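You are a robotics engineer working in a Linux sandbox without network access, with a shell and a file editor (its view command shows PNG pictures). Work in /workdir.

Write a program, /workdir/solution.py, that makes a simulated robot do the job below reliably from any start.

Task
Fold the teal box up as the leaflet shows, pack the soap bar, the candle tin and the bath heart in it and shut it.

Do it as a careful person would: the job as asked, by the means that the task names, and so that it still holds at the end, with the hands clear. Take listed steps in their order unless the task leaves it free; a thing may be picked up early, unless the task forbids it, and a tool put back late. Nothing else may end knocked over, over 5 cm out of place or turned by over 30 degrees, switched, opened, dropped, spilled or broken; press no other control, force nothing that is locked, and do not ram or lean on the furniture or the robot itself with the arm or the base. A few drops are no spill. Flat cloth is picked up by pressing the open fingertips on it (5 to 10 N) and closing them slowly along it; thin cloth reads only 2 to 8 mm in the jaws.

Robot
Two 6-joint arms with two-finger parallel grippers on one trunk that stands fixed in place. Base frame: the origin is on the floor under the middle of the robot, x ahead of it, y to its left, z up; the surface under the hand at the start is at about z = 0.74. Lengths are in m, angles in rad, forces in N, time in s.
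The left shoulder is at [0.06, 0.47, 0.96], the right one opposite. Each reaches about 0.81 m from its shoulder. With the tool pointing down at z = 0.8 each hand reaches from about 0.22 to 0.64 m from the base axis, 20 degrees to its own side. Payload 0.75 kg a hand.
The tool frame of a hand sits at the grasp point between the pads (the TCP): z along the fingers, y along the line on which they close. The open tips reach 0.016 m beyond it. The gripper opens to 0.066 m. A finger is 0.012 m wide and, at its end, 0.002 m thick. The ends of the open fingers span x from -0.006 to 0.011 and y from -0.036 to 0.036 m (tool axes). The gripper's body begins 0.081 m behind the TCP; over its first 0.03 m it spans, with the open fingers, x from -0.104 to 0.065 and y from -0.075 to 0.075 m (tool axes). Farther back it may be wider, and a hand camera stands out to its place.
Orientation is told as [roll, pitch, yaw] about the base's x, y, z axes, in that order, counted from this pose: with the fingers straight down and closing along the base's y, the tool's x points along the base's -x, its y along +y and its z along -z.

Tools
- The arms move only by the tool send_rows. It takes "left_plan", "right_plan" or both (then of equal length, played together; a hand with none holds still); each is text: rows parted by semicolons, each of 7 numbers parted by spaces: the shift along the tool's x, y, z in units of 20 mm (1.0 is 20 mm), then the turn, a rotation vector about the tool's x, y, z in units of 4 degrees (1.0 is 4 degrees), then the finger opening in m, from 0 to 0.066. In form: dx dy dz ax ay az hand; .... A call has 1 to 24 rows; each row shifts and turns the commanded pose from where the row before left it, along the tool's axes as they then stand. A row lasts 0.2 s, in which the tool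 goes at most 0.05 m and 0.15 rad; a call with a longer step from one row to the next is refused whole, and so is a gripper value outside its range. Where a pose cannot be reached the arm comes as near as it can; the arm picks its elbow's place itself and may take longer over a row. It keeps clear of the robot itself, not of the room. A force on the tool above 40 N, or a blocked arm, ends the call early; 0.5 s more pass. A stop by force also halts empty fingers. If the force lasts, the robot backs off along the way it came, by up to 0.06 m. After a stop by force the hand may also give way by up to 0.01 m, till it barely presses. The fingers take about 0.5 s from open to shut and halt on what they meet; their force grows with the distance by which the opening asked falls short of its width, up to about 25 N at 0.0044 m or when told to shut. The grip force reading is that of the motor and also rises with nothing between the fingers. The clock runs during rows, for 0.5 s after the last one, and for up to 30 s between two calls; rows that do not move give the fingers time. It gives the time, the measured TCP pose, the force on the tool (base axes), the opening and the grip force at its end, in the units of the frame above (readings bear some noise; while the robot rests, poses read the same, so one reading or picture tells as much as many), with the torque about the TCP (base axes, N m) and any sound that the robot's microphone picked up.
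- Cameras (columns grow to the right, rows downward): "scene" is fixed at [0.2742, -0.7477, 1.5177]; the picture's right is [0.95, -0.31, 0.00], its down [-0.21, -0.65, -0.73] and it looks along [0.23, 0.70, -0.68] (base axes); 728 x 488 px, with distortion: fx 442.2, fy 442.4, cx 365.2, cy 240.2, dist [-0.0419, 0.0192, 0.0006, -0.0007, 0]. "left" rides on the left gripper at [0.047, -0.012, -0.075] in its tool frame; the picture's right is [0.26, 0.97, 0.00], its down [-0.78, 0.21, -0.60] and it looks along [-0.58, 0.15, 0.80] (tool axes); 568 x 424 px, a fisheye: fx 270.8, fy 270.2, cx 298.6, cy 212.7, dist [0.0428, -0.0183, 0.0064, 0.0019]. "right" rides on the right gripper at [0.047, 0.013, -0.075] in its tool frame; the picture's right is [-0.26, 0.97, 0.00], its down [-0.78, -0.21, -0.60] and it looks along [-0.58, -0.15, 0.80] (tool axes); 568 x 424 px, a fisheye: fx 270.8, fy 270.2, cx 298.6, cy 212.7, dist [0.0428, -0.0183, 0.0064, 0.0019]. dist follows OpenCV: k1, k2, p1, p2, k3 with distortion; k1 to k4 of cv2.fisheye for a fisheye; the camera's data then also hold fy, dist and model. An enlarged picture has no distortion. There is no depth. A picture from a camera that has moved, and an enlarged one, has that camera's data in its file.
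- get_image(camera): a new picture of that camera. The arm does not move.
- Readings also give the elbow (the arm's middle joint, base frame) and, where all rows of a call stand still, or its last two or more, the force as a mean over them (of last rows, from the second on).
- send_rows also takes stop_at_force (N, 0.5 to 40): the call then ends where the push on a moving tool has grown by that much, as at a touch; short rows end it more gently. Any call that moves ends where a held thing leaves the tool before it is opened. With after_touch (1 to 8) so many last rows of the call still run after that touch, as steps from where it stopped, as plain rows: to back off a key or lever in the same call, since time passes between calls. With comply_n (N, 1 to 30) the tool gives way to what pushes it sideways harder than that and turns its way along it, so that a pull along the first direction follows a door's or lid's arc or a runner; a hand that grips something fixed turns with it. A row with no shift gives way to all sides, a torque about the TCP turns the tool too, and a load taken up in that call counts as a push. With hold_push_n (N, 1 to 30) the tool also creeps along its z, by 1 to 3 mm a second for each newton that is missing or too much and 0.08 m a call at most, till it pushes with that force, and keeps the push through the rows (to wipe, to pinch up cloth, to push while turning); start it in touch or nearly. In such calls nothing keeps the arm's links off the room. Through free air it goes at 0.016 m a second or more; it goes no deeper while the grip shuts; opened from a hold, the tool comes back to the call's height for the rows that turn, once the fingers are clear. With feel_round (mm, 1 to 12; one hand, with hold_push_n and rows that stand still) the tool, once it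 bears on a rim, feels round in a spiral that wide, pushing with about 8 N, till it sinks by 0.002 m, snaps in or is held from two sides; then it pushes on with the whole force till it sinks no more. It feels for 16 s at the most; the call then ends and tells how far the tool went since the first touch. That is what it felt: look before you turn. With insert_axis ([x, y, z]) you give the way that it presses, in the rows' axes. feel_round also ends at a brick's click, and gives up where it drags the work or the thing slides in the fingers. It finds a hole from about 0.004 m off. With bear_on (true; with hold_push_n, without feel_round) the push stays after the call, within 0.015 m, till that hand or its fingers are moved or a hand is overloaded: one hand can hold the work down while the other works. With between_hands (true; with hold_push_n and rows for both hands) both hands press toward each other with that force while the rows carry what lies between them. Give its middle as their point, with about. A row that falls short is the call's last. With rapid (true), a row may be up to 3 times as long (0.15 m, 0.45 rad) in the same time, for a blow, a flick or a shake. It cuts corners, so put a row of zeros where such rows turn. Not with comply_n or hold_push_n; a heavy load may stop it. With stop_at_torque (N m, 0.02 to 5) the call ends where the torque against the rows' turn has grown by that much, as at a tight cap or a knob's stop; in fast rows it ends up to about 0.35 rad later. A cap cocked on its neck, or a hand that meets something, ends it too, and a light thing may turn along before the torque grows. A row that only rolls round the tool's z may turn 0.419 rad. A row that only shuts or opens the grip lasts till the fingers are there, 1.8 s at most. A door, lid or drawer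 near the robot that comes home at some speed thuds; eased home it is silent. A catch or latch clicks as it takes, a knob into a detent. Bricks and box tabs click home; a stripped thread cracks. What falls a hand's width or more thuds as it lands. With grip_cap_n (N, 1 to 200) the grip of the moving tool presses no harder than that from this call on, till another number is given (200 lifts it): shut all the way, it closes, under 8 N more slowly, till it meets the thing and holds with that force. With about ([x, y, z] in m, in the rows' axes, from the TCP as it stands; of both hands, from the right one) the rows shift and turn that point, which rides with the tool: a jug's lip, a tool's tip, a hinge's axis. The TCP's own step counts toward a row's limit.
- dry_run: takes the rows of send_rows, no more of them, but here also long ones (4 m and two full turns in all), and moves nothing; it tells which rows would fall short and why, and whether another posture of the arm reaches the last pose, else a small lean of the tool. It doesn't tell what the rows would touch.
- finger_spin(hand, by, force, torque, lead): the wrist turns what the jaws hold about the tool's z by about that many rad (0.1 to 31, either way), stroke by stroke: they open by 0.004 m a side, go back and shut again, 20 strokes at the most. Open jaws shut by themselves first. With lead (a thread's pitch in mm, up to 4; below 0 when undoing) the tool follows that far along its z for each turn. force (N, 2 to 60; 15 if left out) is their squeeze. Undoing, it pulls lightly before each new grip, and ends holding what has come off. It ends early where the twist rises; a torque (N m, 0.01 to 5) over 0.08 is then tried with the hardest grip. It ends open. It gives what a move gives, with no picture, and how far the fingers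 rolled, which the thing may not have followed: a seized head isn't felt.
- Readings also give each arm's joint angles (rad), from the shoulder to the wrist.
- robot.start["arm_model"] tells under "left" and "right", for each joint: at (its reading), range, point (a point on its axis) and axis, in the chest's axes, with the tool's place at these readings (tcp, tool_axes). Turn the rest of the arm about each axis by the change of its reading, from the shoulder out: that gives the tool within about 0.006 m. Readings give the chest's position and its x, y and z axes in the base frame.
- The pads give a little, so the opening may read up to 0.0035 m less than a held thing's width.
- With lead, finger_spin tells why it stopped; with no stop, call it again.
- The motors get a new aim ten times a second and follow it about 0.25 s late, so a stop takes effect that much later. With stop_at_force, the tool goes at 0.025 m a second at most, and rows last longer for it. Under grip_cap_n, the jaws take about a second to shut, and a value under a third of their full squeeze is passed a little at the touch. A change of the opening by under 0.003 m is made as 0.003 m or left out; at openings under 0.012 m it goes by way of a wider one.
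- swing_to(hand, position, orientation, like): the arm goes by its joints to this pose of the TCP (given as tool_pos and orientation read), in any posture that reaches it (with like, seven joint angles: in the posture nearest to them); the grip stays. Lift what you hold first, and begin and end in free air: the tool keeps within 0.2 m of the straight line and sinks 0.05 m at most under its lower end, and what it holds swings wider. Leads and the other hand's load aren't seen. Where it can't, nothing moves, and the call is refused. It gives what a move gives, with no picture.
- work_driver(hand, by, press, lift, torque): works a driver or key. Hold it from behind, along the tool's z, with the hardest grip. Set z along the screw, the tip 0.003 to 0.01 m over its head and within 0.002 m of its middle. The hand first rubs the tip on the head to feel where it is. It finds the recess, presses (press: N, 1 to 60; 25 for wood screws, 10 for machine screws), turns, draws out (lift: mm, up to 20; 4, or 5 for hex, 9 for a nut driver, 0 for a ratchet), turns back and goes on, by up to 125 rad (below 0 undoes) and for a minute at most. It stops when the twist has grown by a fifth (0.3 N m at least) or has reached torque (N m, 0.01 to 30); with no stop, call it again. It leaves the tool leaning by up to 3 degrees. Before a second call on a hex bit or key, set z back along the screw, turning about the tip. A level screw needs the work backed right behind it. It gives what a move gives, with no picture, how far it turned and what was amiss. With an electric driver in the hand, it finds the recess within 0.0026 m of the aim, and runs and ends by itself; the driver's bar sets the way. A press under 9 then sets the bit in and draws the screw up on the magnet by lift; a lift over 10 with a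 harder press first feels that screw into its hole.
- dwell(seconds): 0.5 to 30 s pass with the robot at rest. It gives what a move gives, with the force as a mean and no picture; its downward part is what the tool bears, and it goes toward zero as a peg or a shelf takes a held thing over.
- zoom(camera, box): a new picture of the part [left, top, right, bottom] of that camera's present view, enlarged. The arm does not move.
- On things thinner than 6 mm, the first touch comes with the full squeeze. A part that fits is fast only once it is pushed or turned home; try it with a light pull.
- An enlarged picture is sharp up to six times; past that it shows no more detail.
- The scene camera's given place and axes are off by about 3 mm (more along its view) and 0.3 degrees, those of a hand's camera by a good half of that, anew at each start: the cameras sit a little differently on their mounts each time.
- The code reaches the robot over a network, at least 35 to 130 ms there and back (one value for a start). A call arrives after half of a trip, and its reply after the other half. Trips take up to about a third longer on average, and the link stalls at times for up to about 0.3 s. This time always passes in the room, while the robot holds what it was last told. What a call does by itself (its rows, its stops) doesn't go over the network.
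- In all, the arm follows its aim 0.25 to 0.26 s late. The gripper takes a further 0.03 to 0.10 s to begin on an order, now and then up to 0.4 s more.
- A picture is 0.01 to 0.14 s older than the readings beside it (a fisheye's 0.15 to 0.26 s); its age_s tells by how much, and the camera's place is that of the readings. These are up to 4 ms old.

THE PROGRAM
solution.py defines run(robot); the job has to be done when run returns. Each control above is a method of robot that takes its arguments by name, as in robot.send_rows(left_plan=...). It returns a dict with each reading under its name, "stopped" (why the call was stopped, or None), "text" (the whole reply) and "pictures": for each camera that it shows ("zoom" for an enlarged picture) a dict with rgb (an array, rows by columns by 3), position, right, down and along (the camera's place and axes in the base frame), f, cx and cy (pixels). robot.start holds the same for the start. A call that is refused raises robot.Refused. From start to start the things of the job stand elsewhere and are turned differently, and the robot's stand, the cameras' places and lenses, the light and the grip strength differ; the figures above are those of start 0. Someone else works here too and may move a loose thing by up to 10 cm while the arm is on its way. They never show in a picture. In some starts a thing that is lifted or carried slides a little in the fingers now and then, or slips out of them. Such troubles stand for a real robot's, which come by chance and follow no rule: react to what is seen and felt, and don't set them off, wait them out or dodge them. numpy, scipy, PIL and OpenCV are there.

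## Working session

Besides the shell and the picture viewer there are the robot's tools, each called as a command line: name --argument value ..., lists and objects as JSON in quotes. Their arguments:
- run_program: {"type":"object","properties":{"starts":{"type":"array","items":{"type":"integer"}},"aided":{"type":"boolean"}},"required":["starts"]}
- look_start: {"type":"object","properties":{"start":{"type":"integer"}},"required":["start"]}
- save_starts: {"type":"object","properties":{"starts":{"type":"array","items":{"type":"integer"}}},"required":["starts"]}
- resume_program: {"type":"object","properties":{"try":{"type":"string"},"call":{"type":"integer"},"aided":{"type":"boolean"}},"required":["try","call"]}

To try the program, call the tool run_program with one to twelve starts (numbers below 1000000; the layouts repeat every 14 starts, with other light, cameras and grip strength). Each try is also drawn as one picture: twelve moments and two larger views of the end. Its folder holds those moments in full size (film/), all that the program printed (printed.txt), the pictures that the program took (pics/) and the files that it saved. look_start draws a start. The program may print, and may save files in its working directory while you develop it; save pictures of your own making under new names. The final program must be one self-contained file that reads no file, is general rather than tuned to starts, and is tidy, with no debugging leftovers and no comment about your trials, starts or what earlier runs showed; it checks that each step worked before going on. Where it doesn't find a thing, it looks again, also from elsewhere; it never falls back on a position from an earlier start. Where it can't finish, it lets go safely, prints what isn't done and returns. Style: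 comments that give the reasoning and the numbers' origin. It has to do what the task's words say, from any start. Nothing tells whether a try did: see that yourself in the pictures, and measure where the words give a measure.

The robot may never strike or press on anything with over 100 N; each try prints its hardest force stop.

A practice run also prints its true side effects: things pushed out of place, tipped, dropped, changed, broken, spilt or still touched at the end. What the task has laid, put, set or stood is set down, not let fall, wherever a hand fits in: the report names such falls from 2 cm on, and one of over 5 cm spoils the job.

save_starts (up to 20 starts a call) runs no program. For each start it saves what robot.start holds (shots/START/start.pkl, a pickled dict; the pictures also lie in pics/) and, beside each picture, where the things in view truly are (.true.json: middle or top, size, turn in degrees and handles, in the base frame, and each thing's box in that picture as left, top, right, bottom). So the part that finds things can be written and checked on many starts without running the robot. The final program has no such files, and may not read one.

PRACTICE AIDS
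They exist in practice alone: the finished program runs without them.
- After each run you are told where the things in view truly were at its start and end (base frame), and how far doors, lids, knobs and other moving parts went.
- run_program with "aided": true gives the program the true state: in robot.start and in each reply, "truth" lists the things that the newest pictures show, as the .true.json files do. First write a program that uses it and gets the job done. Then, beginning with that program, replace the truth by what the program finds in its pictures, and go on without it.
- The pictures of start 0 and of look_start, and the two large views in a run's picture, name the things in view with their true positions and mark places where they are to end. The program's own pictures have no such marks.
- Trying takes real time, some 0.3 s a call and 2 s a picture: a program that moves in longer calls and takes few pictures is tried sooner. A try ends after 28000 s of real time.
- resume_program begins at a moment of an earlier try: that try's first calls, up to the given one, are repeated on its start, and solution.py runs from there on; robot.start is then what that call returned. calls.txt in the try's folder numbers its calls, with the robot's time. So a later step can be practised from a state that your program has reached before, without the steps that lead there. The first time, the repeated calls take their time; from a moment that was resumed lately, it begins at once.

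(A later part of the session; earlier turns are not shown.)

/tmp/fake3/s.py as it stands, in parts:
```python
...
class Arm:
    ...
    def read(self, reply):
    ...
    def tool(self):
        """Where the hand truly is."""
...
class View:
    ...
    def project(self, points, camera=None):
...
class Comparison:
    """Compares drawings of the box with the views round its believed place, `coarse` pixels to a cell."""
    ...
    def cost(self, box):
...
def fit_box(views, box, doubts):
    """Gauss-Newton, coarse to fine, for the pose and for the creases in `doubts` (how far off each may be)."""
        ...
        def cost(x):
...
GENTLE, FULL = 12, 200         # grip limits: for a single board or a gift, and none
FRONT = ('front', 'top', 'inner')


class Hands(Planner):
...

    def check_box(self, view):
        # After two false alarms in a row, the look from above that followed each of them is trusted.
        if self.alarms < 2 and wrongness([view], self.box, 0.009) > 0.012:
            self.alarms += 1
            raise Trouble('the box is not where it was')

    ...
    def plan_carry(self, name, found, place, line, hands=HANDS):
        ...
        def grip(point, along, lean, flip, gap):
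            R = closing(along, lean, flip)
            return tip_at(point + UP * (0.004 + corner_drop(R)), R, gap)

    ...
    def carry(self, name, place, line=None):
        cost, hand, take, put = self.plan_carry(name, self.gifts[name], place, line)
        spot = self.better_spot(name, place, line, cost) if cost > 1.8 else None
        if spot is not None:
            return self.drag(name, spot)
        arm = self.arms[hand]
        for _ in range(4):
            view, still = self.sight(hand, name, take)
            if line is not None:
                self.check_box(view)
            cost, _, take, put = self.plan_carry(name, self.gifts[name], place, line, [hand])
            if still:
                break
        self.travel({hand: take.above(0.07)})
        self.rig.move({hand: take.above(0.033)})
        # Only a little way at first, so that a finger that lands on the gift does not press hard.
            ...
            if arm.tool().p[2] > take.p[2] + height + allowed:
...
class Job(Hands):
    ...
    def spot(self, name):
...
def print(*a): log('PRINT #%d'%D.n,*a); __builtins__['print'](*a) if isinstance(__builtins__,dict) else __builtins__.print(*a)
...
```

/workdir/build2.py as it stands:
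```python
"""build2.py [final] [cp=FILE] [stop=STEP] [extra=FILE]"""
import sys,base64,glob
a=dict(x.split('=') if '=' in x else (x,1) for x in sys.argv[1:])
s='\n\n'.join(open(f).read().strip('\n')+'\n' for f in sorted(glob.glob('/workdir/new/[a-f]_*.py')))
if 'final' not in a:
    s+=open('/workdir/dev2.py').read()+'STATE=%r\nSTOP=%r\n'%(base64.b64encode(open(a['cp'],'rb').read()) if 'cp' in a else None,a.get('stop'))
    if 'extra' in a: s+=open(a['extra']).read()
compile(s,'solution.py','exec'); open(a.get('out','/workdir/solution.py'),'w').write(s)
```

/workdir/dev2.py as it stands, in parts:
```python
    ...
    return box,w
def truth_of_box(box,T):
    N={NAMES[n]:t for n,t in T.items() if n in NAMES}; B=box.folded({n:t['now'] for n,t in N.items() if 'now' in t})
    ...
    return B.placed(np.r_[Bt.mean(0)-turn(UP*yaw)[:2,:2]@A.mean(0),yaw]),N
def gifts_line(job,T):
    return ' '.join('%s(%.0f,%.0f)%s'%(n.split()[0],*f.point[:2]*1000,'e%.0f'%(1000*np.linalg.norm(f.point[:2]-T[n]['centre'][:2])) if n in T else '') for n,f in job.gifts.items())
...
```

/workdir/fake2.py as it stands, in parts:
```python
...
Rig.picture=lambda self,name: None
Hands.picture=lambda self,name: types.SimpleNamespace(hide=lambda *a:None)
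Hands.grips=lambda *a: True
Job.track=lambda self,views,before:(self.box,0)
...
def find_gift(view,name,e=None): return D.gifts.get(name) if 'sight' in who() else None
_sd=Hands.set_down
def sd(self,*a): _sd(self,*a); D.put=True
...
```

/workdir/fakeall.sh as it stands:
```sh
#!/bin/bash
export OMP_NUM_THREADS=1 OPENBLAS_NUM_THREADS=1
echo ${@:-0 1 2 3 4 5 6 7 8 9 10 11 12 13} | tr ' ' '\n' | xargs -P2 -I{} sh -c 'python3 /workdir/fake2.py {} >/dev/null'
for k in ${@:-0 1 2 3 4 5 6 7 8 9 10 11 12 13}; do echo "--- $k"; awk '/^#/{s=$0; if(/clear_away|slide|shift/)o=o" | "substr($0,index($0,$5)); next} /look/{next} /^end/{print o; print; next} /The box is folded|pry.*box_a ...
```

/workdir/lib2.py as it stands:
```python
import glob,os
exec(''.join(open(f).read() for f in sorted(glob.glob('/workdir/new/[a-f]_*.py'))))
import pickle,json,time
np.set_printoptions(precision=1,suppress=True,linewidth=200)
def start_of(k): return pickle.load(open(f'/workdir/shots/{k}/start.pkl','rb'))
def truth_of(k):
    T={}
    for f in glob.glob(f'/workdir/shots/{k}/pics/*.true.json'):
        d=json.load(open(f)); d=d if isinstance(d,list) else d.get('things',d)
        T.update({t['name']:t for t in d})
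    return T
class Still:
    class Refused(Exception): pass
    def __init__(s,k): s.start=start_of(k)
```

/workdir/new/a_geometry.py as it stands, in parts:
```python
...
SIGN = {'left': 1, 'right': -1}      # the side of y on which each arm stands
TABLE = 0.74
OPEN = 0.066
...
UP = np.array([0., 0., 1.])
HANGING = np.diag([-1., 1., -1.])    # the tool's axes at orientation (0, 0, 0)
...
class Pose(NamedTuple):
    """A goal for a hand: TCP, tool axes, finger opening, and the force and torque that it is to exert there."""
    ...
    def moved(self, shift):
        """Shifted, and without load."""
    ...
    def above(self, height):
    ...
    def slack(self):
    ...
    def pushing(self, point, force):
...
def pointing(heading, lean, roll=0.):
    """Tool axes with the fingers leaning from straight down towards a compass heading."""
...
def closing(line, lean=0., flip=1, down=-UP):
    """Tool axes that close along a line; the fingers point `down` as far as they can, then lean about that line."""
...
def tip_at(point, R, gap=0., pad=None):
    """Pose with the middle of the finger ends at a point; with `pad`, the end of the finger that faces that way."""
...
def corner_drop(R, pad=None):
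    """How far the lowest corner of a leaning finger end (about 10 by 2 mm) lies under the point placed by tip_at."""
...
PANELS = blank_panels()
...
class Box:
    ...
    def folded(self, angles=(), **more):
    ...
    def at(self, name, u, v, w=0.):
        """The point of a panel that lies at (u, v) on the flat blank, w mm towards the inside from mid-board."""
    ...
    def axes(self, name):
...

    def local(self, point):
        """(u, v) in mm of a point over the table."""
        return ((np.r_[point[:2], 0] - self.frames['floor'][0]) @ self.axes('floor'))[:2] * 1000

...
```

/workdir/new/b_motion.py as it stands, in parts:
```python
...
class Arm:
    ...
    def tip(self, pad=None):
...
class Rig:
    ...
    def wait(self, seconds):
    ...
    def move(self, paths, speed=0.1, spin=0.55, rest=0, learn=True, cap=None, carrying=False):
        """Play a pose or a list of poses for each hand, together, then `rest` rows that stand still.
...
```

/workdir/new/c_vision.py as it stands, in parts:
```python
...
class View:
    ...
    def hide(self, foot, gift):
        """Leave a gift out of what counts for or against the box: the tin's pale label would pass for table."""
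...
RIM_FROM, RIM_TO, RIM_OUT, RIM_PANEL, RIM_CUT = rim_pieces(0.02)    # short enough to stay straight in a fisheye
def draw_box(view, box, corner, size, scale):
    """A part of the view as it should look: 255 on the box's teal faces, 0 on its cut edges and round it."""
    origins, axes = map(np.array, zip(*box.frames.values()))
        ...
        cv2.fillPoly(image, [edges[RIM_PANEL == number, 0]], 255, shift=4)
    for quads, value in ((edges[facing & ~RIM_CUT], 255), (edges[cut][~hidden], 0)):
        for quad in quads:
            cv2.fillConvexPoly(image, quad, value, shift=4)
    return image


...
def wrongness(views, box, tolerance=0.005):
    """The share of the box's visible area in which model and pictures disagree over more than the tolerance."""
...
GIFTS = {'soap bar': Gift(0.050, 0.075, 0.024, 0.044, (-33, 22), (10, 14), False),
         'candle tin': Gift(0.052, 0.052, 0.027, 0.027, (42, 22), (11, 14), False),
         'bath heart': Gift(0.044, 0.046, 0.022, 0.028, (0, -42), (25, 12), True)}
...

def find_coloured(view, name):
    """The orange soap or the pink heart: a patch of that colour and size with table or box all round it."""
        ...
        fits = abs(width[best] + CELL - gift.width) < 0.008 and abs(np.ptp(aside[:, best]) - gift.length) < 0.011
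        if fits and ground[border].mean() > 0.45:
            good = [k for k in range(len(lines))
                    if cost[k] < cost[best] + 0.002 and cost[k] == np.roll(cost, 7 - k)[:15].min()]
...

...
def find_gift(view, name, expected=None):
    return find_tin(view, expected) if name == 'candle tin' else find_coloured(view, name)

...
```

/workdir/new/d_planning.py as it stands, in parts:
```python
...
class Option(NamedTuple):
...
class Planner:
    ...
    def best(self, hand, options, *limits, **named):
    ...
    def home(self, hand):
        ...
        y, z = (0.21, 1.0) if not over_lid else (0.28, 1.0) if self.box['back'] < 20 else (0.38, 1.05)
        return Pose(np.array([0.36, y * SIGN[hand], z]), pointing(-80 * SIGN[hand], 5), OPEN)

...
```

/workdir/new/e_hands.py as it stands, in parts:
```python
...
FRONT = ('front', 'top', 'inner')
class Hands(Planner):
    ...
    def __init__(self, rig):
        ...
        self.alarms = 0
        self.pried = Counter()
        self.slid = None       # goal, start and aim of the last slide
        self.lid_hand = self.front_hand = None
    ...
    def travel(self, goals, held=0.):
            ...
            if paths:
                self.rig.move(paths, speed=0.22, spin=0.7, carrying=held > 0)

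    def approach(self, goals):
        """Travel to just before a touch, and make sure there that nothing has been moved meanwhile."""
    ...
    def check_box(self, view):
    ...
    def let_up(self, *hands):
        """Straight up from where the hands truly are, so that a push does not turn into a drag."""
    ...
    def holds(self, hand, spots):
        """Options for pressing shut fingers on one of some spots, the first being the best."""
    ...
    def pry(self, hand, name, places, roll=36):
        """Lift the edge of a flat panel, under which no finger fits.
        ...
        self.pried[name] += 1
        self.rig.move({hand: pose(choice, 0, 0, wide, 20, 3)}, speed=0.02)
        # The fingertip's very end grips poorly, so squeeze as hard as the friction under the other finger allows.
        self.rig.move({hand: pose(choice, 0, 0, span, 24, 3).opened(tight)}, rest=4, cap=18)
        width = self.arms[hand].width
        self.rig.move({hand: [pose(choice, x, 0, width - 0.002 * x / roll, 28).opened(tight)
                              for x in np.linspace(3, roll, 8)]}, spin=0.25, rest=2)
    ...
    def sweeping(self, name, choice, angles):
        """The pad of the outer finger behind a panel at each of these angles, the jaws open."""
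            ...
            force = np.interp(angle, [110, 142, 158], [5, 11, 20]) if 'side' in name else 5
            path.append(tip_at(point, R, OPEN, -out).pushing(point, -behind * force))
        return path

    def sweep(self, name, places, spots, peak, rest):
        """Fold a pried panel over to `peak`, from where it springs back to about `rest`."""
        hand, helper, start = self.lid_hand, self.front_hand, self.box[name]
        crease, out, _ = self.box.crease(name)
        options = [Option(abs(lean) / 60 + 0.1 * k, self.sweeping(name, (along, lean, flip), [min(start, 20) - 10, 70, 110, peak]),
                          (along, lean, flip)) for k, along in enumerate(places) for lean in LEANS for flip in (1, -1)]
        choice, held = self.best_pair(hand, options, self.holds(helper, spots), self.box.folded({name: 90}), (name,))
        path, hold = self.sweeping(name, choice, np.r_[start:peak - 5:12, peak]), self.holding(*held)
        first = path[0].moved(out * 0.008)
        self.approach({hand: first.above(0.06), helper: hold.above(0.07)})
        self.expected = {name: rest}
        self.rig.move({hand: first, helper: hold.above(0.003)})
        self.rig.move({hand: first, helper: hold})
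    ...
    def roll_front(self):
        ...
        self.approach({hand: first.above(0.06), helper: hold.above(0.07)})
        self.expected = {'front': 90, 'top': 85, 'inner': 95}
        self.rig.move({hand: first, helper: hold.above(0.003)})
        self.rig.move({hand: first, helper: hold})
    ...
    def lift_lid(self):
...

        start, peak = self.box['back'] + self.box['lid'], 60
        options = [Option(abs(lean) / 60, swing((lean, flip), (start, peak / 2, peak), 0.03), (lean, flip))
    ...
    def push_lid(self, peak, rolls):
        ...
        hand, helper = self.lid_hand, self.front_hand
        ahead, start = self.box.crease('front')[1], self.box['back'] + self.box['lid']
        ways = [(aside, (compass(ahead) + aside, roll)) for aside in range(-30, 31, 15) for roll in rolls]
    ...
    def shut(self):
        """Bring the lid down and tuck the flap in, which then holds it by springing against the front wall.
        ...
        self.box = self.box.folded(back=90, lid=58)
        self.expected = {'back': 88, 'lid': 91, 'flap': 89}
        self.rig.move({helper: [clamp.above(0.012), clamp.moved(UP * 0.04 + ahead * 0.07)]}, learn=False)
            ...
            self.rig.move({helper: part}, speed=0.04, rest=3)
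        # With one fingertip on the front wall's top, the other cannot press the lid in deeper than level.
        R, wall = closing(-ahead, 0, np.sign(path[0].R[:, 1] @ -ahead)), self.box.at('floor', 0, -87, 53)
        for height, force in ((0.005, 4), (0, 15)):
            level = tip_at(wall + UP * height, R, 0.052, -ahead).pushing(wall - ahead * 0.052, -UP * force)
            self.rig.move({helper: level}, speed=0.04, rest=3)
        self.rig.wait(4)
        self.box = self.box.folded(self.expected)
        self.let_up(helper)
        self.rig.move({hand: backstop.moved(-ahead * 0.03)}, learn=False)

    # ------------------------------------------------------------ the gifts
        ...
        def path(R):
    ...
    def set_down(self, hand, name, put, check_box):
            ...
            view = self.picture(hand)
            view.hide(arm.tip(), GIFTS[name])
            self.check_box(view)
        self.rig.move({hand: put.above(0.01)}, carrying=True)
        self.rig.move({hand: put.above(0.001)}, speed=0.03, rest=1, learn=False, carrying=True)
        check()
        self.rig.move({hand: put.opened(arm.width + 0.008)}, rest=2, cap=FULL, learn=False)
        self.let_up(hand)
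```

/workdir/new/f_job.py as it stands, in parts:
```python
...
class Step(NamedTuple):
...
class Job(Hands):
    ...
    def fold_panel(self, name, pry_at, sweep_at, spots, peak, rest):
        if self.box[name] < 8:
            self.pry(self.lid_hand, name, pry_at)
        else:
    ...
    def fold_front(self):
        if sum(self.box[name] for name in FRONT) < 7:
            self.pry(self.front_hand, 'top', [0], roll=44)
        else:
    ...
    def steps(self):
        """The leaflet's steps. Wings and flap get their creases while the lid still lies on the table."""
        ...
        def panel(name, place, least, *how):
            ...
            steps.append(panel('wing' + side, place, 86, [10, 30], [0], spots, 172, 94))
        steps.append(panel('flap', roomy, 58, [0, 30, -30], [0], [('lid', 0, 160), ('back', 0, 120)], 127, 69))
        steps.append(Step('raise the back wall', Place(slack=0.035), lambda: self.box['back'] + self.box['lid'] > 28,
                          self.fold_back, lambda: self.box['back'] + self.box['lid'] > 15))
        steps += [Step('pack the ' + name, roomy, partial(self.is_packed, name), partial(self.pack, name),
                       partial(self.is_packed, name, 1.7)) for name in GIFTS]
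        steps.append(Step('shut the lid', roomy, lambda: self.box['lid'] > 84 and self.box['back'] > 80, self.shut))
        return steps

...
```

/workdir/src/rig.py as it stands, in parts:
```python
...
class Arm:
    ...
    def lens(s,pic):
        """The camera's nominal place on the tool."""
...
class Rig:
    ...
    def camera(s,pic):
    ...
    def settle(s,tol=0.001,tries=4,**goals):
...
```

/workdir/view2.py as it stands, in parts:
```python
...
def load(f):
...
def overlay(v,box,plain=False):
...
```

View /workdir/pics/s.png

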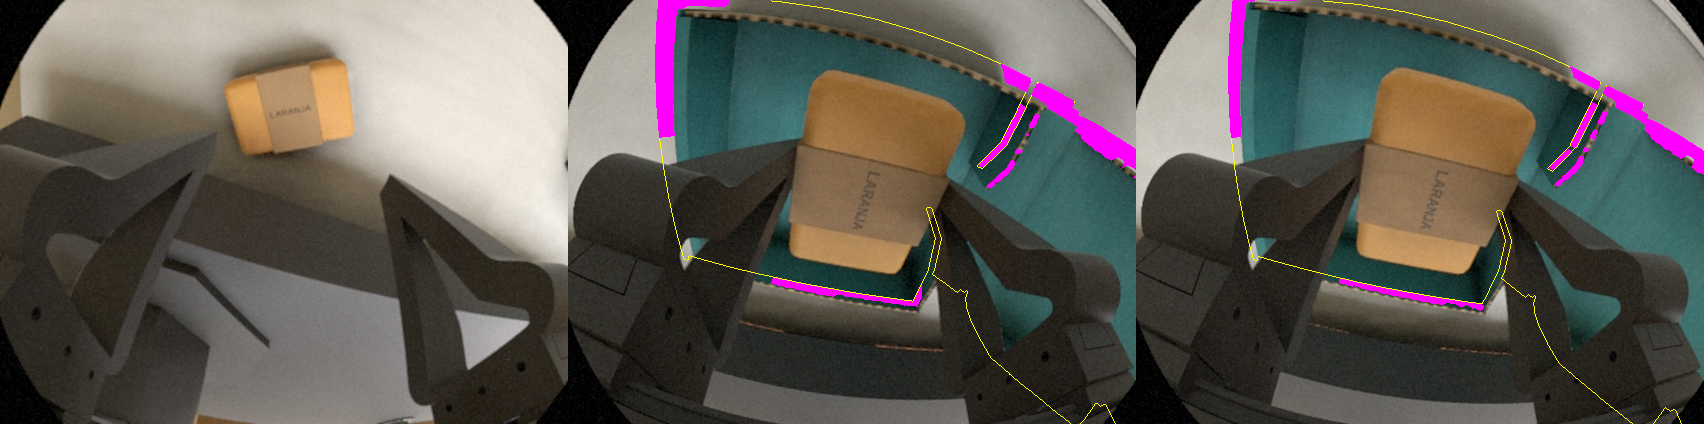

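```bash
cd /workdir && grep -h "look.* flap" runs/06[01]_*/log.txt | grep -v "back\|soap\|candle\|bath" | grep -o "flap [0-9/-]*" | tr '\n' ' '; echo; ./S 061_start15 | grep "flap ¦" | cut -c1-120; ./S 061_start21 | grep -v slide | cut -c1-110 | sed -n '3,12p'; grep -h "fold the\|roll\|raise\|pack\|shut" runs/061_start{19,21,27}/log.txt | grep -c .;  tail -qn1 runs/061_start{19,21,27}/log.txt
```

```text
flap 20/19 flap 63/66 flap 23/18 flap 18/18 flap 16/17 flap 60/64 flap 17/18 flap 57/64 flap 72/78 flap 19/18 flap 67/66 flap 19/18 flap 67/69 flap 16/19 
#327 flap ¦ (387,26,-183.4) e(1,-1,0.7) flap 17/18
#339 flap ¦ (384,40,-183.7) e(3,5,0.7) flap 57/64
#350 flap ¦ (381,46,-183.8) e(3,5,0.8) flap 72/78
#26 sideL  candle tin ¦ (378,33,170.9) e(1,2,-0.4) soap(631,255)e2 bath(408,341)e7 candle(579,-342)e1
#66 sideL ¦ (350,14,178.9) e(1,3,-0.4) sL 15
#78 sideL ¦ (343,13,176.3) e(1,2,-0.4) sL 93 feL -39/-39 beL -39/-39
#105 sideR ¦ (384,18,178.7) e(1,1,-0.4) sR 7
#117 sideR ¦ (384,20,178.6) e(0,1,-0.5) sR 21
#129 sideR ¦ (380,25,180.0) e(-0,2,-0.4) sR 94/93 feR -40/-40 beR -40/-40
#146 back earL ¦ (369,25,182.0) e(1,2,-0.4) beL 92
#161 back earR ¦ (372,23,181.3) e(-1,1,-0.7) beR 14
#176 back earR ¦ (378,23,180.9) e(1,1,-0.5) beR 8
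#191 back earR ¦ (385,22,180.1) e(1,1,-0.3) beR -6
110
end #543 1004 s {('fold the sideL', 'preparing'): 7, 'fold the sideL': 3, 'fold the sideR': 3, 'fold the wingL': 3}
end #517 1032 s {('fold the sideL', 'preparing'): 3, 'fold the sideR': 3, 'fold the back earR': 4, 'fold the wingR': 4, 'fold the wingL': 3}
end #512 963 s {('fold the sideL', 'preparing'): 3, 'fold the sideR': 5, 'pack the soap bar': 3}
```

```bash
cd /workdir && cat > t10.py <<'E'
from view2 import *
import glob
ims=[]
V=[load(glob.glob('runs/061_start21/v%04d*'%n)[0]) for n in (175,176)]
b=fit_box(V,V[0].box.folded({'back earR':92}),{})
C=Comparison(V,b,2)
print([(a,round(C.cost(b.folded({'back earR':a})))) for a in range(-40,125,10)])
for v in V:
    im=overlay(v,b); im[v.known==0]//=2; p=v.project(b.at('floor',70,85,25)).astype(int)
    ims.append(cv2.resize(cv2.getRectSubPix(im,(150,120),tuple(map(float,p))),None,fx=3,fy=3))
    ims.append(cv2.resize(cv2.getRectSubPix(overlay(v,b,1),(150,120),tuple(map(float,p))),None,fx=3,fy=3))
cv2.imwrite('pics/s.png',np.hstack(ims))
E
python3 t10.py
```

```text
[(-40, 251), (-30, 251), (-20, 251), (-10, 251), (0, 251), (10, 251), (20, 255), (30, 270), (40, 280), (50, 282), (60, 278), (70, 276), (80, 272), (90, 268), (100, 271), (110, 275), (120, 276)]
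```

View /workdir/pics/s.png

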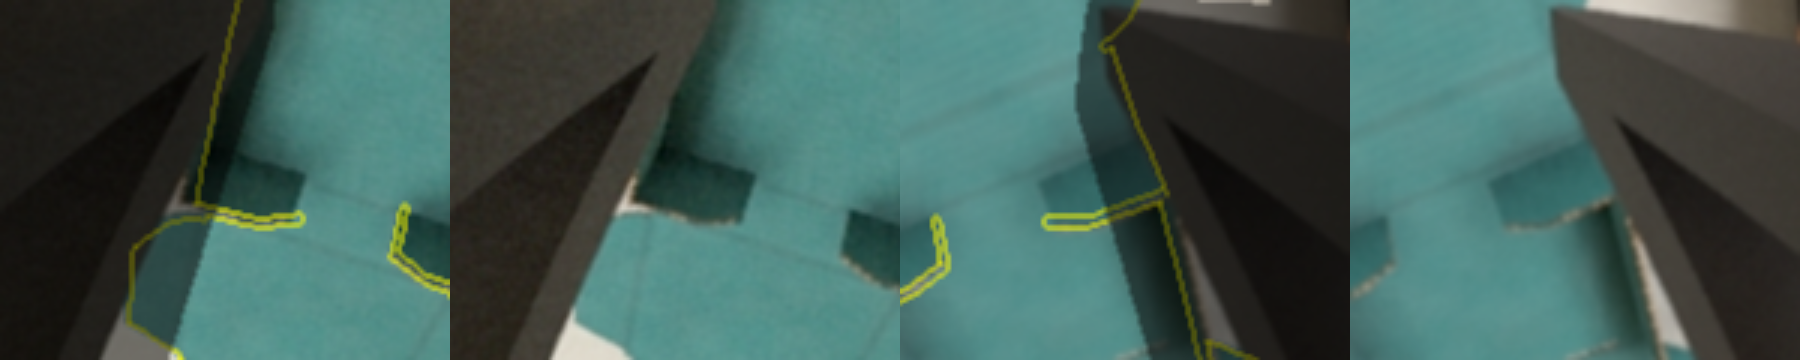

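```bash
cd /workdir && cat > t_pry2.py <<'E'
import re,glob,sys,numpy as np
R=[]
for run in sorted(glob.glob('runs/%s*/moves.txt'%sys.argv[1])):
    grp=[]
    for l in open(run).read().split('\n'):
        if 'look #' in l:
            if len(grp)>=7:
                F=[np.linalg.norm([float(x) for x in re.search(r'F \[(.*?)\]',g).group(1).split()]) for g in grp[-4:-1]]
                w=[float(re.search(r'w ([\d.]+)',g).group(1)) for g in grp[-3:-1]]
                R.append(F+[w[0]-w[1]>=7,float(grp[0].split()[-1])>3, float(re.search(r'uvz \[(.*?)\]',grp[-4]).group(1).split()[2])])
            grp=[]
        elif re.match(r'#\d+ pry',l): grp.append(l)
R=np.array(R); print(len(R)); print(np.percentile(R[:,:3],[10,50,90,100],axis=0).round())
for s in (0,1): x=R[(R[:,3]==s)&(R[:,4]==0)]; print(s,len(x),x.mean(0).round(1))
E
python3 t_pry2.py 06
```

```text
74
[[24. 22. 20.]
 [27. 28. 32.]
 [30. 33. 36.]
 [33. 35. 39.]]
0 36 [27.  28.7 31.1  0.   0.   1. ]
1 22 [27.  26.5 25.3  1.   0.   1.3]
```

```bash
cd /workdir && cat > ed.py <<'E'
def sub(p,a,b):
    s=open(p).read(); assert s.count(a)==1,(p,a,s.count(a)); open(p,'w').write(s.replace(a,b))
a,b,c,d,e,f=['/workdir/new/'+x for x in ('a_geometry.py','b_motion.py','c_vision.py','d_planning.py','e_hands.py','f_job.py')]
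E
python3 - <<'E'
from ed import *
# vision
sub(c,'''    for quads, value in ((edges[facing & ~RIM_CUT], 255), (edges[cut][~hidden], 0)):
        for quad in quads:
            cv2.fillConvexPoly(image, quad, value, shift=4)
    return image
''','''    brown = np.zeros_like(image)
    for canvas, quads in ((image, edges[facing & ~RIM_CUT]), (brown, edges[cut][~hidden])):
        for quad in quads:
            cv2.fillConvexPoly(canvas, quad, 255, shift=4)
    # A cut edge is only a pixel or two wide, so that teal behind it blurs into it.
    return np.where(brown > 0, image // 2, image)
''')
sub(c,"255 on the box's teal faces, 0 on its cut edges and round it.","255 on the box's teal faces, 0 round it.")
sub(c,"def find_coloured(view, name):","def find_coloured(view, name, expected):")
sub(c,'''        if fits and ground[border].mean() > 0.45:
''','''        # The border tells a gift from the floor's tiles, but in a shadow it is too dark to count.
        if fits and (ground[border].mean() > 0.45 or expected is not None and np.linalg.norm(middle - expected) < 0.03):
''')
sub(c,"else find_coloured(view, name)","else find_coloured(view, name, expected)")
sub(d,"pointing(-80 * SIGN[hand], 5)","pointing(-97 * SIGN[hand], 5)")
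# travel
sub(e,'''                self.rig.move(paths, speed=0.22, spin=0.7, carrying=held > 0)
''','''                # A hand camera's picture is a quarter of a second old, so the hand has to have settled by then.
                self.rig.move(paths, speed=0.22, spin=0.7, rest=leg is legs[-1], carrying=held > 0)
''')
# pry and sweep
sub(e,'''        self.pried = Counter()
''','''        self.pried = Counter()      # tries at each panel
        self.lifted = Counter()     # from 2 on, a panel stands high enough to be swept up
''')
sub(e,"pose(choice, 0, 0, wide, 20, 3)","pose(choice, 0, 0, wide, 19, 3)")
sub(e,"pose(choice, 0, 0, span, 24, 3)","pose(choice, 0, 0, span, 23, 3)")
sub(e,"width - 0.002 * x / roll, 28)","width - 0.002 * x / roll, 25)")
sub(e,'''        width = self.arms[hand].width
        self.rig.move({hand: [pose(choice, roll, 0, width, 8)''','''        # Jaws that have closed in have slipped off the edge. That leaves a few degrees, from which a second go holds.
        self.lifted[name] += 1 if self.arms[hand].width < width - 0.0065 else 2
        width = self.arms[hand].width
        self.rig.move({hand: [pose(choice, roll, 0, width, 8)''')
sub(e,'''            path.append(tip_at(point, R, OPEN, -out).pushing(point, -behind * force))
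''','''            # At first it is friction that lifts the edge, for which the pad has to press on it.
            path.append(tip_at(point, R, OPEN, -out)
                        .pushing(point, -behind * force - out * np.interp(angle, [20, 50], [5, 0])))
''')
sub(e,'''        hand, helper, start = self.lid_hand, self.front_hand, self.box[name]
        crease, out, _ = self.box.crease(name)
        options = [Option(abs(lean) / 60 + 0.1 * k, self.sweeping(name, (along, lean, flip), [min(start, 20) - 10, 70, 110, peak]),
''','''        hand, helper, start = self.lid_hand, self.front_hand, self.box[name] if self.box[name] > 40 else 13
        crease, out, _ = self.box.crease(name)
        options = [Option(abs(lean) / 60 + 0.1 * k, self.sweeping(name, (along, lean, flip), [5, 70, 110, peak]),
''')
sub(e,'''        first = path[0].moved(out * 0.008)
        self.approach({hand: first.above(0.06), helper: hold.above(0.07)})
        self.expected = {name: rest}
''','''        first = path[0].slack().moved(out * 0.008)
        self.approach({hand: first.above(0.06), helper: hold.above(0.07)})
        self.expected, self.lifted[name] = {name: rest}, 0
''')
sub(e,'''        self.expected = {'front': 90, 'top': 85, 'inner': 95}
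''','''        self.expected, self.lifted['top'] = {'front': 90, 'top': 85, 'inner': 95}, 0
''')
sub(f,'''        if self.box[name] < 8:
            self.pry(''','''        # From above, a few degrees cannot be told from fifteen; the jaws' feeling is surer there.
        if self.box[name] < 40 and self.lifted[name] < 2:
            self.pry(''')
sub(f,'''        if sum(self.box[name] for name in FRONT) < 7:
''','''        if sum(self.box[name] for name in FRONT) < (7 if self.lifted['top'] else 40):
''')
sub(f,"steps.append(panel('flap', roomy, 58, [0, 30, -30], [0], [('lid', 0, 160), ('back', 0, 120)], 127, 69))",
"# The flap is bent no more than it must be, as only its spring against the front wall holds the lid.\n        steps.append(panel('flap', roomy, 48, [0, 30, -30], [0], [('lid', 0, 160), ('back', 0, 120)], 123, 64))")
# lid
sub(e,'''        # With one fingertip on the front wall's top, the other cannot press the lid in deeper than level.
        R, wall = closing(-ahead, 0, np.sign(path[0].R[:, 1] @ -ahead)), self.box.at('floor', 0, -87, 53)
        for height, force in ((0.005, 4), (0, 15)):
            level = tip_at(wall + UP * height, R, 0.052, -ahead).pushing(wall - ahead * 0.052, -UP * force)
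            self.rig.move({helper: level}, speed=0.04, rest=3)
        self.rig.wait(4)
        self.box = self.box.folded(self.expected)
        self.let_up(helper)
        self.rig.move({hand: backstop.moved(-ahead * 0.03)}, learn=False)
''','''        self.press_home(np.sign(path[0].R[:, 1] @ -ahead))
        self.rig.move({hand: backstop.moved(-ahead * 0.03)}, learn=False)

    def level(self, flip, height=0., force=0):
        """With one fingertip on the front wall's top, the other cannot press the lid in deeper than level."""
        ahead, wall = self.box.crease('front')[1], self.box.at('floor', 0, -87, 53)
        pose = tip_at(wall + UP * height, closing(-ahead, 0, flip), 0.052, -ahead)
        return pose.pushing(wall - ahead * 0.052, -UP * force)

    def press_home(self, flip=None):
        """Press the lid level, and hold it there while its creases settle."""
        hand = self.front_hand
        if flip is None:
            flip = self.best(hand, [Option(0, [self.level(flip)], flip) for flip in (1, -1)], touch=PANELS)
            self.approach({hand: self.level(flip, 0.07)})
            self.rig.move({hand: self.level(flip, 0.035)})
        self.expected = {'back': 88, 'lid': 92, 'flap': 88}
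        for height, force in ((0.005, 4), (0, 15)):
            self.rig.move({hand: self.level(flip, height, force)}, speed=0.04, rest=3)
        self.rig.wait(12)
        self.box = self.box.folded(self.expected)
        self.let_up(hand)
''')
sub(e,"self.expected = {'back': 88, 'lid': 91, 'flap': 89}","self.expected = {'back': 88, 'lid': 92, 'flap': 88}")
sub(f,'''        steps.append(Step('shut the lid', roomy, lambda: self.box['lid'] > 84 and self.box['back'] > 80, self.shut))
''','''        # Back wall and lid add up to 180 degrees when shut, and the flap stays in the box down to 168.
        steps.append(Step('shut the lid', roomy, lambda: self.box.lid_angle > 177.5,
                          lambda: self.press_home() if self.box.lid_angle > 168 else self.shut(),
                          lambda: self.box.lid_angle > 173))
''')
sub(f,"""lambda: self.box['back'] + self.box['lid'] > 28,
                          self.fold_back, lambda: self.box['back'] + self.box['lid'] > 15))""","""lambda: self.box.lid_angle > 28,
                          self.fold_back, lambda: self.box.lid_angle > 15))""")
sub(e,"start, peak = self.box['back'] + self.box['lid'], 60","start, peak = self.box.lid_angle, 60")
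sub(e,"self.box.crease('front')[1], self.box['back'] + self.box['lid']","self.box.crease('front')[1], self.box.lid_angle")
sub(a,'''    def local(self, point):
''','''    @property
    def lid_angle(self):
        """Between the lid and the table."""
        return self['back'] + self['lid']

    def local(self, point):
''')
# placing
sub(e,'''            view.hide(arm.tip(), GIFTS[name])
            self.check_box(view)
''','''            view.hide(arm.tip(), GIFTS[name])
            # Seen from this very pose, the errors of the arm's calibration drop out.
            seen = fit_box([view], self.box, {})
            shift = seen.at('floor', *self.box.local(put.p)) - self.box.at('floor', *self.box.local(put.p))
            if np.linalg.norm(shift) < 0.015 and wrongness([view], seen) < 0.02:
                put = put.moved(shift)
                self.rig.move({hand: put.above(0.07)}, carrying=True)
            else:
                self.check_box(view)
''')
s=open('/workdir/fake2.py').read()
s=s.replace("Hands.grips=","fit_box=lambda v,b,d:b\nHands.grips=",1) if 'fit_box=' not in s else s
open('/workdir/fake2.py','w').write(s)
E
cat > t10.py <<'E'
from view2 import *
import glob
V=[load(glob.glob('runs/061_start21/v%04d*'%n)[0]) for n in (175,176)]
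b=fit_box(V,V[0].box.folded({'back earR':92}),{})
C=Comparison(V,b,2)
print([(a,round(C.cost(b.folded({'back earR':a})))) for a in range(-40,125,10)])
for f in sorted(glob.glob('runs/06[01]_*/v*.pkl')):
    d=pickle.load(open(f,'rb'))
    if d['by'].startswith('set_down'):
        v=load(f); s=fit_box([v],v.box,{}); print(f[5:-6].replace('_start',':'),((s.pose-v.box.pose)*[1000,1000,57.3]).round().astype(int),'%.3f'%wrongness([v],s),end=' | ')
v=load('runs/061_start20/v0474_l.pkl'); print(find_gift(v,'soap bar',np.array([.23,.404,.74])))
E
python3 t10.py; time ./fakeall.sh 5 3 | cut -c1-150
```

```text
[(-40, 196), (-30, 196), (-20, 196), (-10, 196), (0, 196), (10, 196), (20, 197), (30, 201), (40, 203), (50, 203), (60, 203), (70, 201), (80, 199), (90, 197), (100, 198), (110, 201), (120, 202)]
060:0/v0426 [-3 -4  0] 0.000 | 060:0/v0447 [-6 -1  2] 0.093 | 060:0/v0466 [-4 -1  0] 0.006 | 060:0/v0484 [ 0  3 -1] 0.007 | 060:11/v0363 [-1  8 -2] 0.000 | 060:11/v0382 [-4  2  1] 0.112 | 060:11/v0403 [1 5 0] 0.063 | 060:12/v0399 [ 8 -4 -3] 0.005 | 060:12/v0419 [ 31 -14  -6] 0.030 | 060:12/v0444 [-1  0  0] 0.006 | 060:9/v0369 [-5 -7 -1] 0.000 | 060:9/v0389 [ 0 -4 -1] 0.117 | 060:9/v0408 [-1  0  0] 0.002 | 061:15/v0398 [-5 -7  1] 0.002 | 061:15/v0418 [35 -9 -6] 0.042 | 061:15/v0436 [-6 -4 -1] 0.000 | 061:15/v0464 [4 5 0] 0.000 | 061:19/v0445 [-8 -4 -1] 0.000 | 061:19/v0469 [-6 -3 -2] 0.000 | 061:19/v0490 [-7 -1  1] 0.091 | 061:19/v0509 [-6 -5  0] 0.010 | 061:21/v0442 [-1 -7  1] 0.000 | 061:21/v0463 [ 2 -2  0] 0.073 | 061:21/v0482 [-3 -6 -1] 0.000 | 061:27/v0391 [-10 -10  -1] 0.000 | 061:27/v0414 [-6 -6 -2] 0.000 | 061:27/v0437 [-9 -7 -2] 0.000 | 061:27/v0458 [-9 -3  1] 0.096 | 061:27/v0477 [-2  0  0] 0.013 | Find(point=array([0.2, 0.4, 0.7]), lines=[array([0.8, 0.5, 0. ])], range=np.float64(0.1899358632122607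))
--- 5
#2 fold the sideL clear_away soap bar >   plan carry:1721 l stand=-0.69
#2 fold the sideL clear_away soap bar >   drag soap bar [232. 289.] [302. 289.]
#153 roll the front wall fold_front >   plan roll_front:1465 l other_arm=0.04
 | clear_away soap bar | clear_away soap bar | clear_away candle tin | slide [345.  15. 180.] | slide [380.  -5. 186.]
end #319 734 s {('fold the sideL', 'preparing'): 4}
--- 3
#130 roll the front wall fold_front >   plan roll_front:1465 r other_arm=0.04
 | clear_away bath heart | slide [350. -15.   0.] | slide [385. -15.   0.]
end #298 692 s {}
real	0m14.157s
user	0m27.333s
sys	0m0.147s
```

```bash
cd /workdir && cat > t11.py <<'E'
from view2 import *
import glob,sys
exec(open('dev2.py').read().split('_mod=')[0]); src=open('dev2.py').read(); exec(src[src.index('def truth_of_box'):src.index('def gifts_line')])
for run in sorted(glob.glob('runs/%s*'%sys.argv[1])):
    fs=sorted(glob.glob(run+'/v*.pkl')); out=[]
    for i,f in enumerate(fs):
        d=pickle.load(open(f,'rb'))
        if not d['by'].startswith('set_down'): continue
        v=load(f); T={}
        held=min((t for t in d['truth'] if t['name'] in GIFTS),key=lambda t:-t['centre'][2]); name=held['name']
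        v.hide(np.array(held['centre'])-UP*GIFTS[name].height/2,GIFTS[name])
        for t in d['truth']:
            if t['name']=='candle tin': v.hide(np.array(t['centre'])-UP*0.013,GIFTS['candle tin'])
        s=fit_box([v],v.box,{}); near=1 if v.box.axes('floor')[0,0]<0 else -1; spot=GIFTS[name].spot[0]*near,GIFTS[name].spot[1]
        for g in fs[i+1:i+4]: T.update({t['name']:t for t in pickle.load(open(g,'rb'))['truth']})
        B,_=truth_of_box(v.box,T)
        if B is None or name not in T: continue
        err=(np.array(T[name]['centre'])-B.at('floor',*spot))[:2]*1000
        if np.abs(err).max()<40: out.append('%s fit%s err%s'%(name[0],((s.at('floor',*spot)-v.box.at('floor',*spot))[:2]*1000).round().astype(int),err.round().astype(int)))
    if out: print(run[5:],' | '.join(out))
E
python3 t11.py 06
```

```text
060_start0 s fit[-4 -4] err[7 0] | c fit[-5 -2] err[ 1 -1] | b fit[-3 -1] err[ 9 -1] | b fit[0 3] err[5 6]
060_start11 s fit[0 7] err[1 2] | c fit[-4  2] err[1 0] | b fit[1 5] err[4 5]
060_start12 s fit[ 0 -6] err[-3  5] | c fit[-13  -8] err[0 1] | b fit[0 0] err[ 5 -6]
060_start9 s fit[-5 -8] err[5 2] | c fit[ 0 -4] err[ 1 -2] | b fit[0 0] err[ 9 -4]
061_start15 s fit[-5 -6] err[3 3] | c fit[-7 -3] err[-2 -1] | b fit[-6 -4] err[ -4 -15] | b fit[4 5] err[-9  0]
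061_start19 s fit[-6 -4] err[0 1] | c fit[-6 -2] err[ 8 -3] | b fit[-6 -5] err[11 -4]
061_start21 s fit[ 1 -8] err[7 5] | c fit[ 2 -2] err[-1 -2] | b fit[-3 -6] err[-5 -3]
061_start27 s fit[-10  -8] err[-2 -1] | c fit[-8 -4] err[7 1] | b fit[-1  0] err[10  4]
```

```bash
cd /workdir && python3 - <<'E'
s=open('t11.py').read()
s=s.replace("s=fit_box([v],v.box,{}); ","""lens=v.lens; R=v.camera.R@lens.R.T; tool=Pose(v.camera.p-R@lens.p,R); tip=tool.p-tip_at(np.zeros(3),R).p
        lift=tip[2]-0.004-corner_drop(R)-TABLE; cam=v.camera; v.camera=cam.above(-lift); fd=find_gift(v,name,np.r_[tip[:2],TABLE]); v.camera=cam
        """)
s=s.replace("((s.at('floor',*spot)-v.box.at('floor',*spot))[:2]*1000).round().astype(int)","fd and ((fd.point-tip)[:2]*1000).round().astype(int)")
open('t12.py','w').write(s)
E
python3 t12.py 06
```

```text
060_start0 s fitNone err[7 0] | c fit[-1  0] err[ 1 -1] | b fit[ 3 -1] err[ 9 -1] | b fit[3 2] err[5 6]
060_start11 s fit[1 0] err[1 2] | c fit[ 0 -2] err[1 0] | b fit[1 2] err[4 5]
060_start12 s fitNone err[-3  5] | c fitNone err[0 1] | b fit[ 5 -7] err[ 5 -6]
060_start9 s fit[1 0] err[5 2] | c fit[ 5 -3] err[ 1 -2] | b fit[3 1] err[ 9 -4]
061_start15 s fitNone err[3 3] | c fitNone err[-2 -1] | b fit[ -3 -10] err[ -4 -15] | b fitNone err[-9  0]
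061_start19 s fit[-4  0] err[0 1] | c fit[0 3] err[ 8 -3] | b fit[ 3 -6] err[11 -4]
061_start21 s fitNone err[7 5] | c fitNone err[-1 -2] | b fit[-3 -1] err[-5 -3]
061_start27 s fit[-2  0] err[-2 -1] | c fit[1 1] err[7 1] | b fit[2 1] err[10  4]
```

```bash
cd /workdir && python3 - <<'E'
from ed import *
sub(e,'''            # Seen from this very pose, the errors of the arm's calibration drop out.
            seen = fit_box([view], self.box, {})
            shift = seen.at('floor', *self.box.local(put.p)) - self.box.at('floor', *self.box.local(put.p))
            if np.linalg.norm(shift) < 0.015 and wrongness([view], seen) < 0.02:
                put = put.moved(shift)
                self.rig.move({hand: put.above(0.07)}, carrying=True)
            else:
                self.check_box(view)
''','''            self.check_box(view, 0.014)
            # The gift may have slid in the fingers, so look for it as if it stood on the table.
            foot = np.r_[arm.tip()[:2], TABLE]
            view.camera = view.camera.above(TABLE + GRIP_HEIGHT + corner_drop(put.R) - arm.tip()[2])
            seen = find_gift(view, name, foot)
            if seen and np.linalg.norm(seen.point - foot) < 0.025:
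                put = put.moved(foot - seen.point)
                self.rig.move({hand: put.above(0.07)}, carrying=True)
''')
sub(e,"tip_at(point + UP * (0.004 + corner_drop(R)), R, gap)","tip_at(point + UP * (GRIP_HEIGHT + corner_drop(R)), R, gap)")
sub(e,"FRONT = ('front', 'top', 'inner')\n","GRIP_HEIGHT = 0.004            # of the fingertips over a gift's underside\nFRONT = ('front', 'top', 'inner')\n")
sub(e,"    def check_box(self, view):","    def check_box(self, view, tolerance=0.009):")
sub(e,"wrongness([view], self.box, 0.009) > 0.012","wrongness([view], self.box, tolerance) > 0.012")
sub(e,"            if line is not None:\n                self.check_box(view)\n","            if line is not None:\n                self.check_box(view, 0.014)\n")
sub('/workdir/fake2.py',"SimpleNamespace(hide=lambda *a:None)","SimpleNamespace(hide=lambda *a:None,camera=Pose(UP,HANGING))")
E
./fakeall.sh 3 | cut -c1-150; python3 build2.py
```

```text
--- 3
#130 roll the front wall fold_front >   plan roll_front:1466 r other_arm=0.04
 | clear_away bath heart | slide [350. -15.   0.] | slide [385. -15.   0.]
end #295 690 s {}
```

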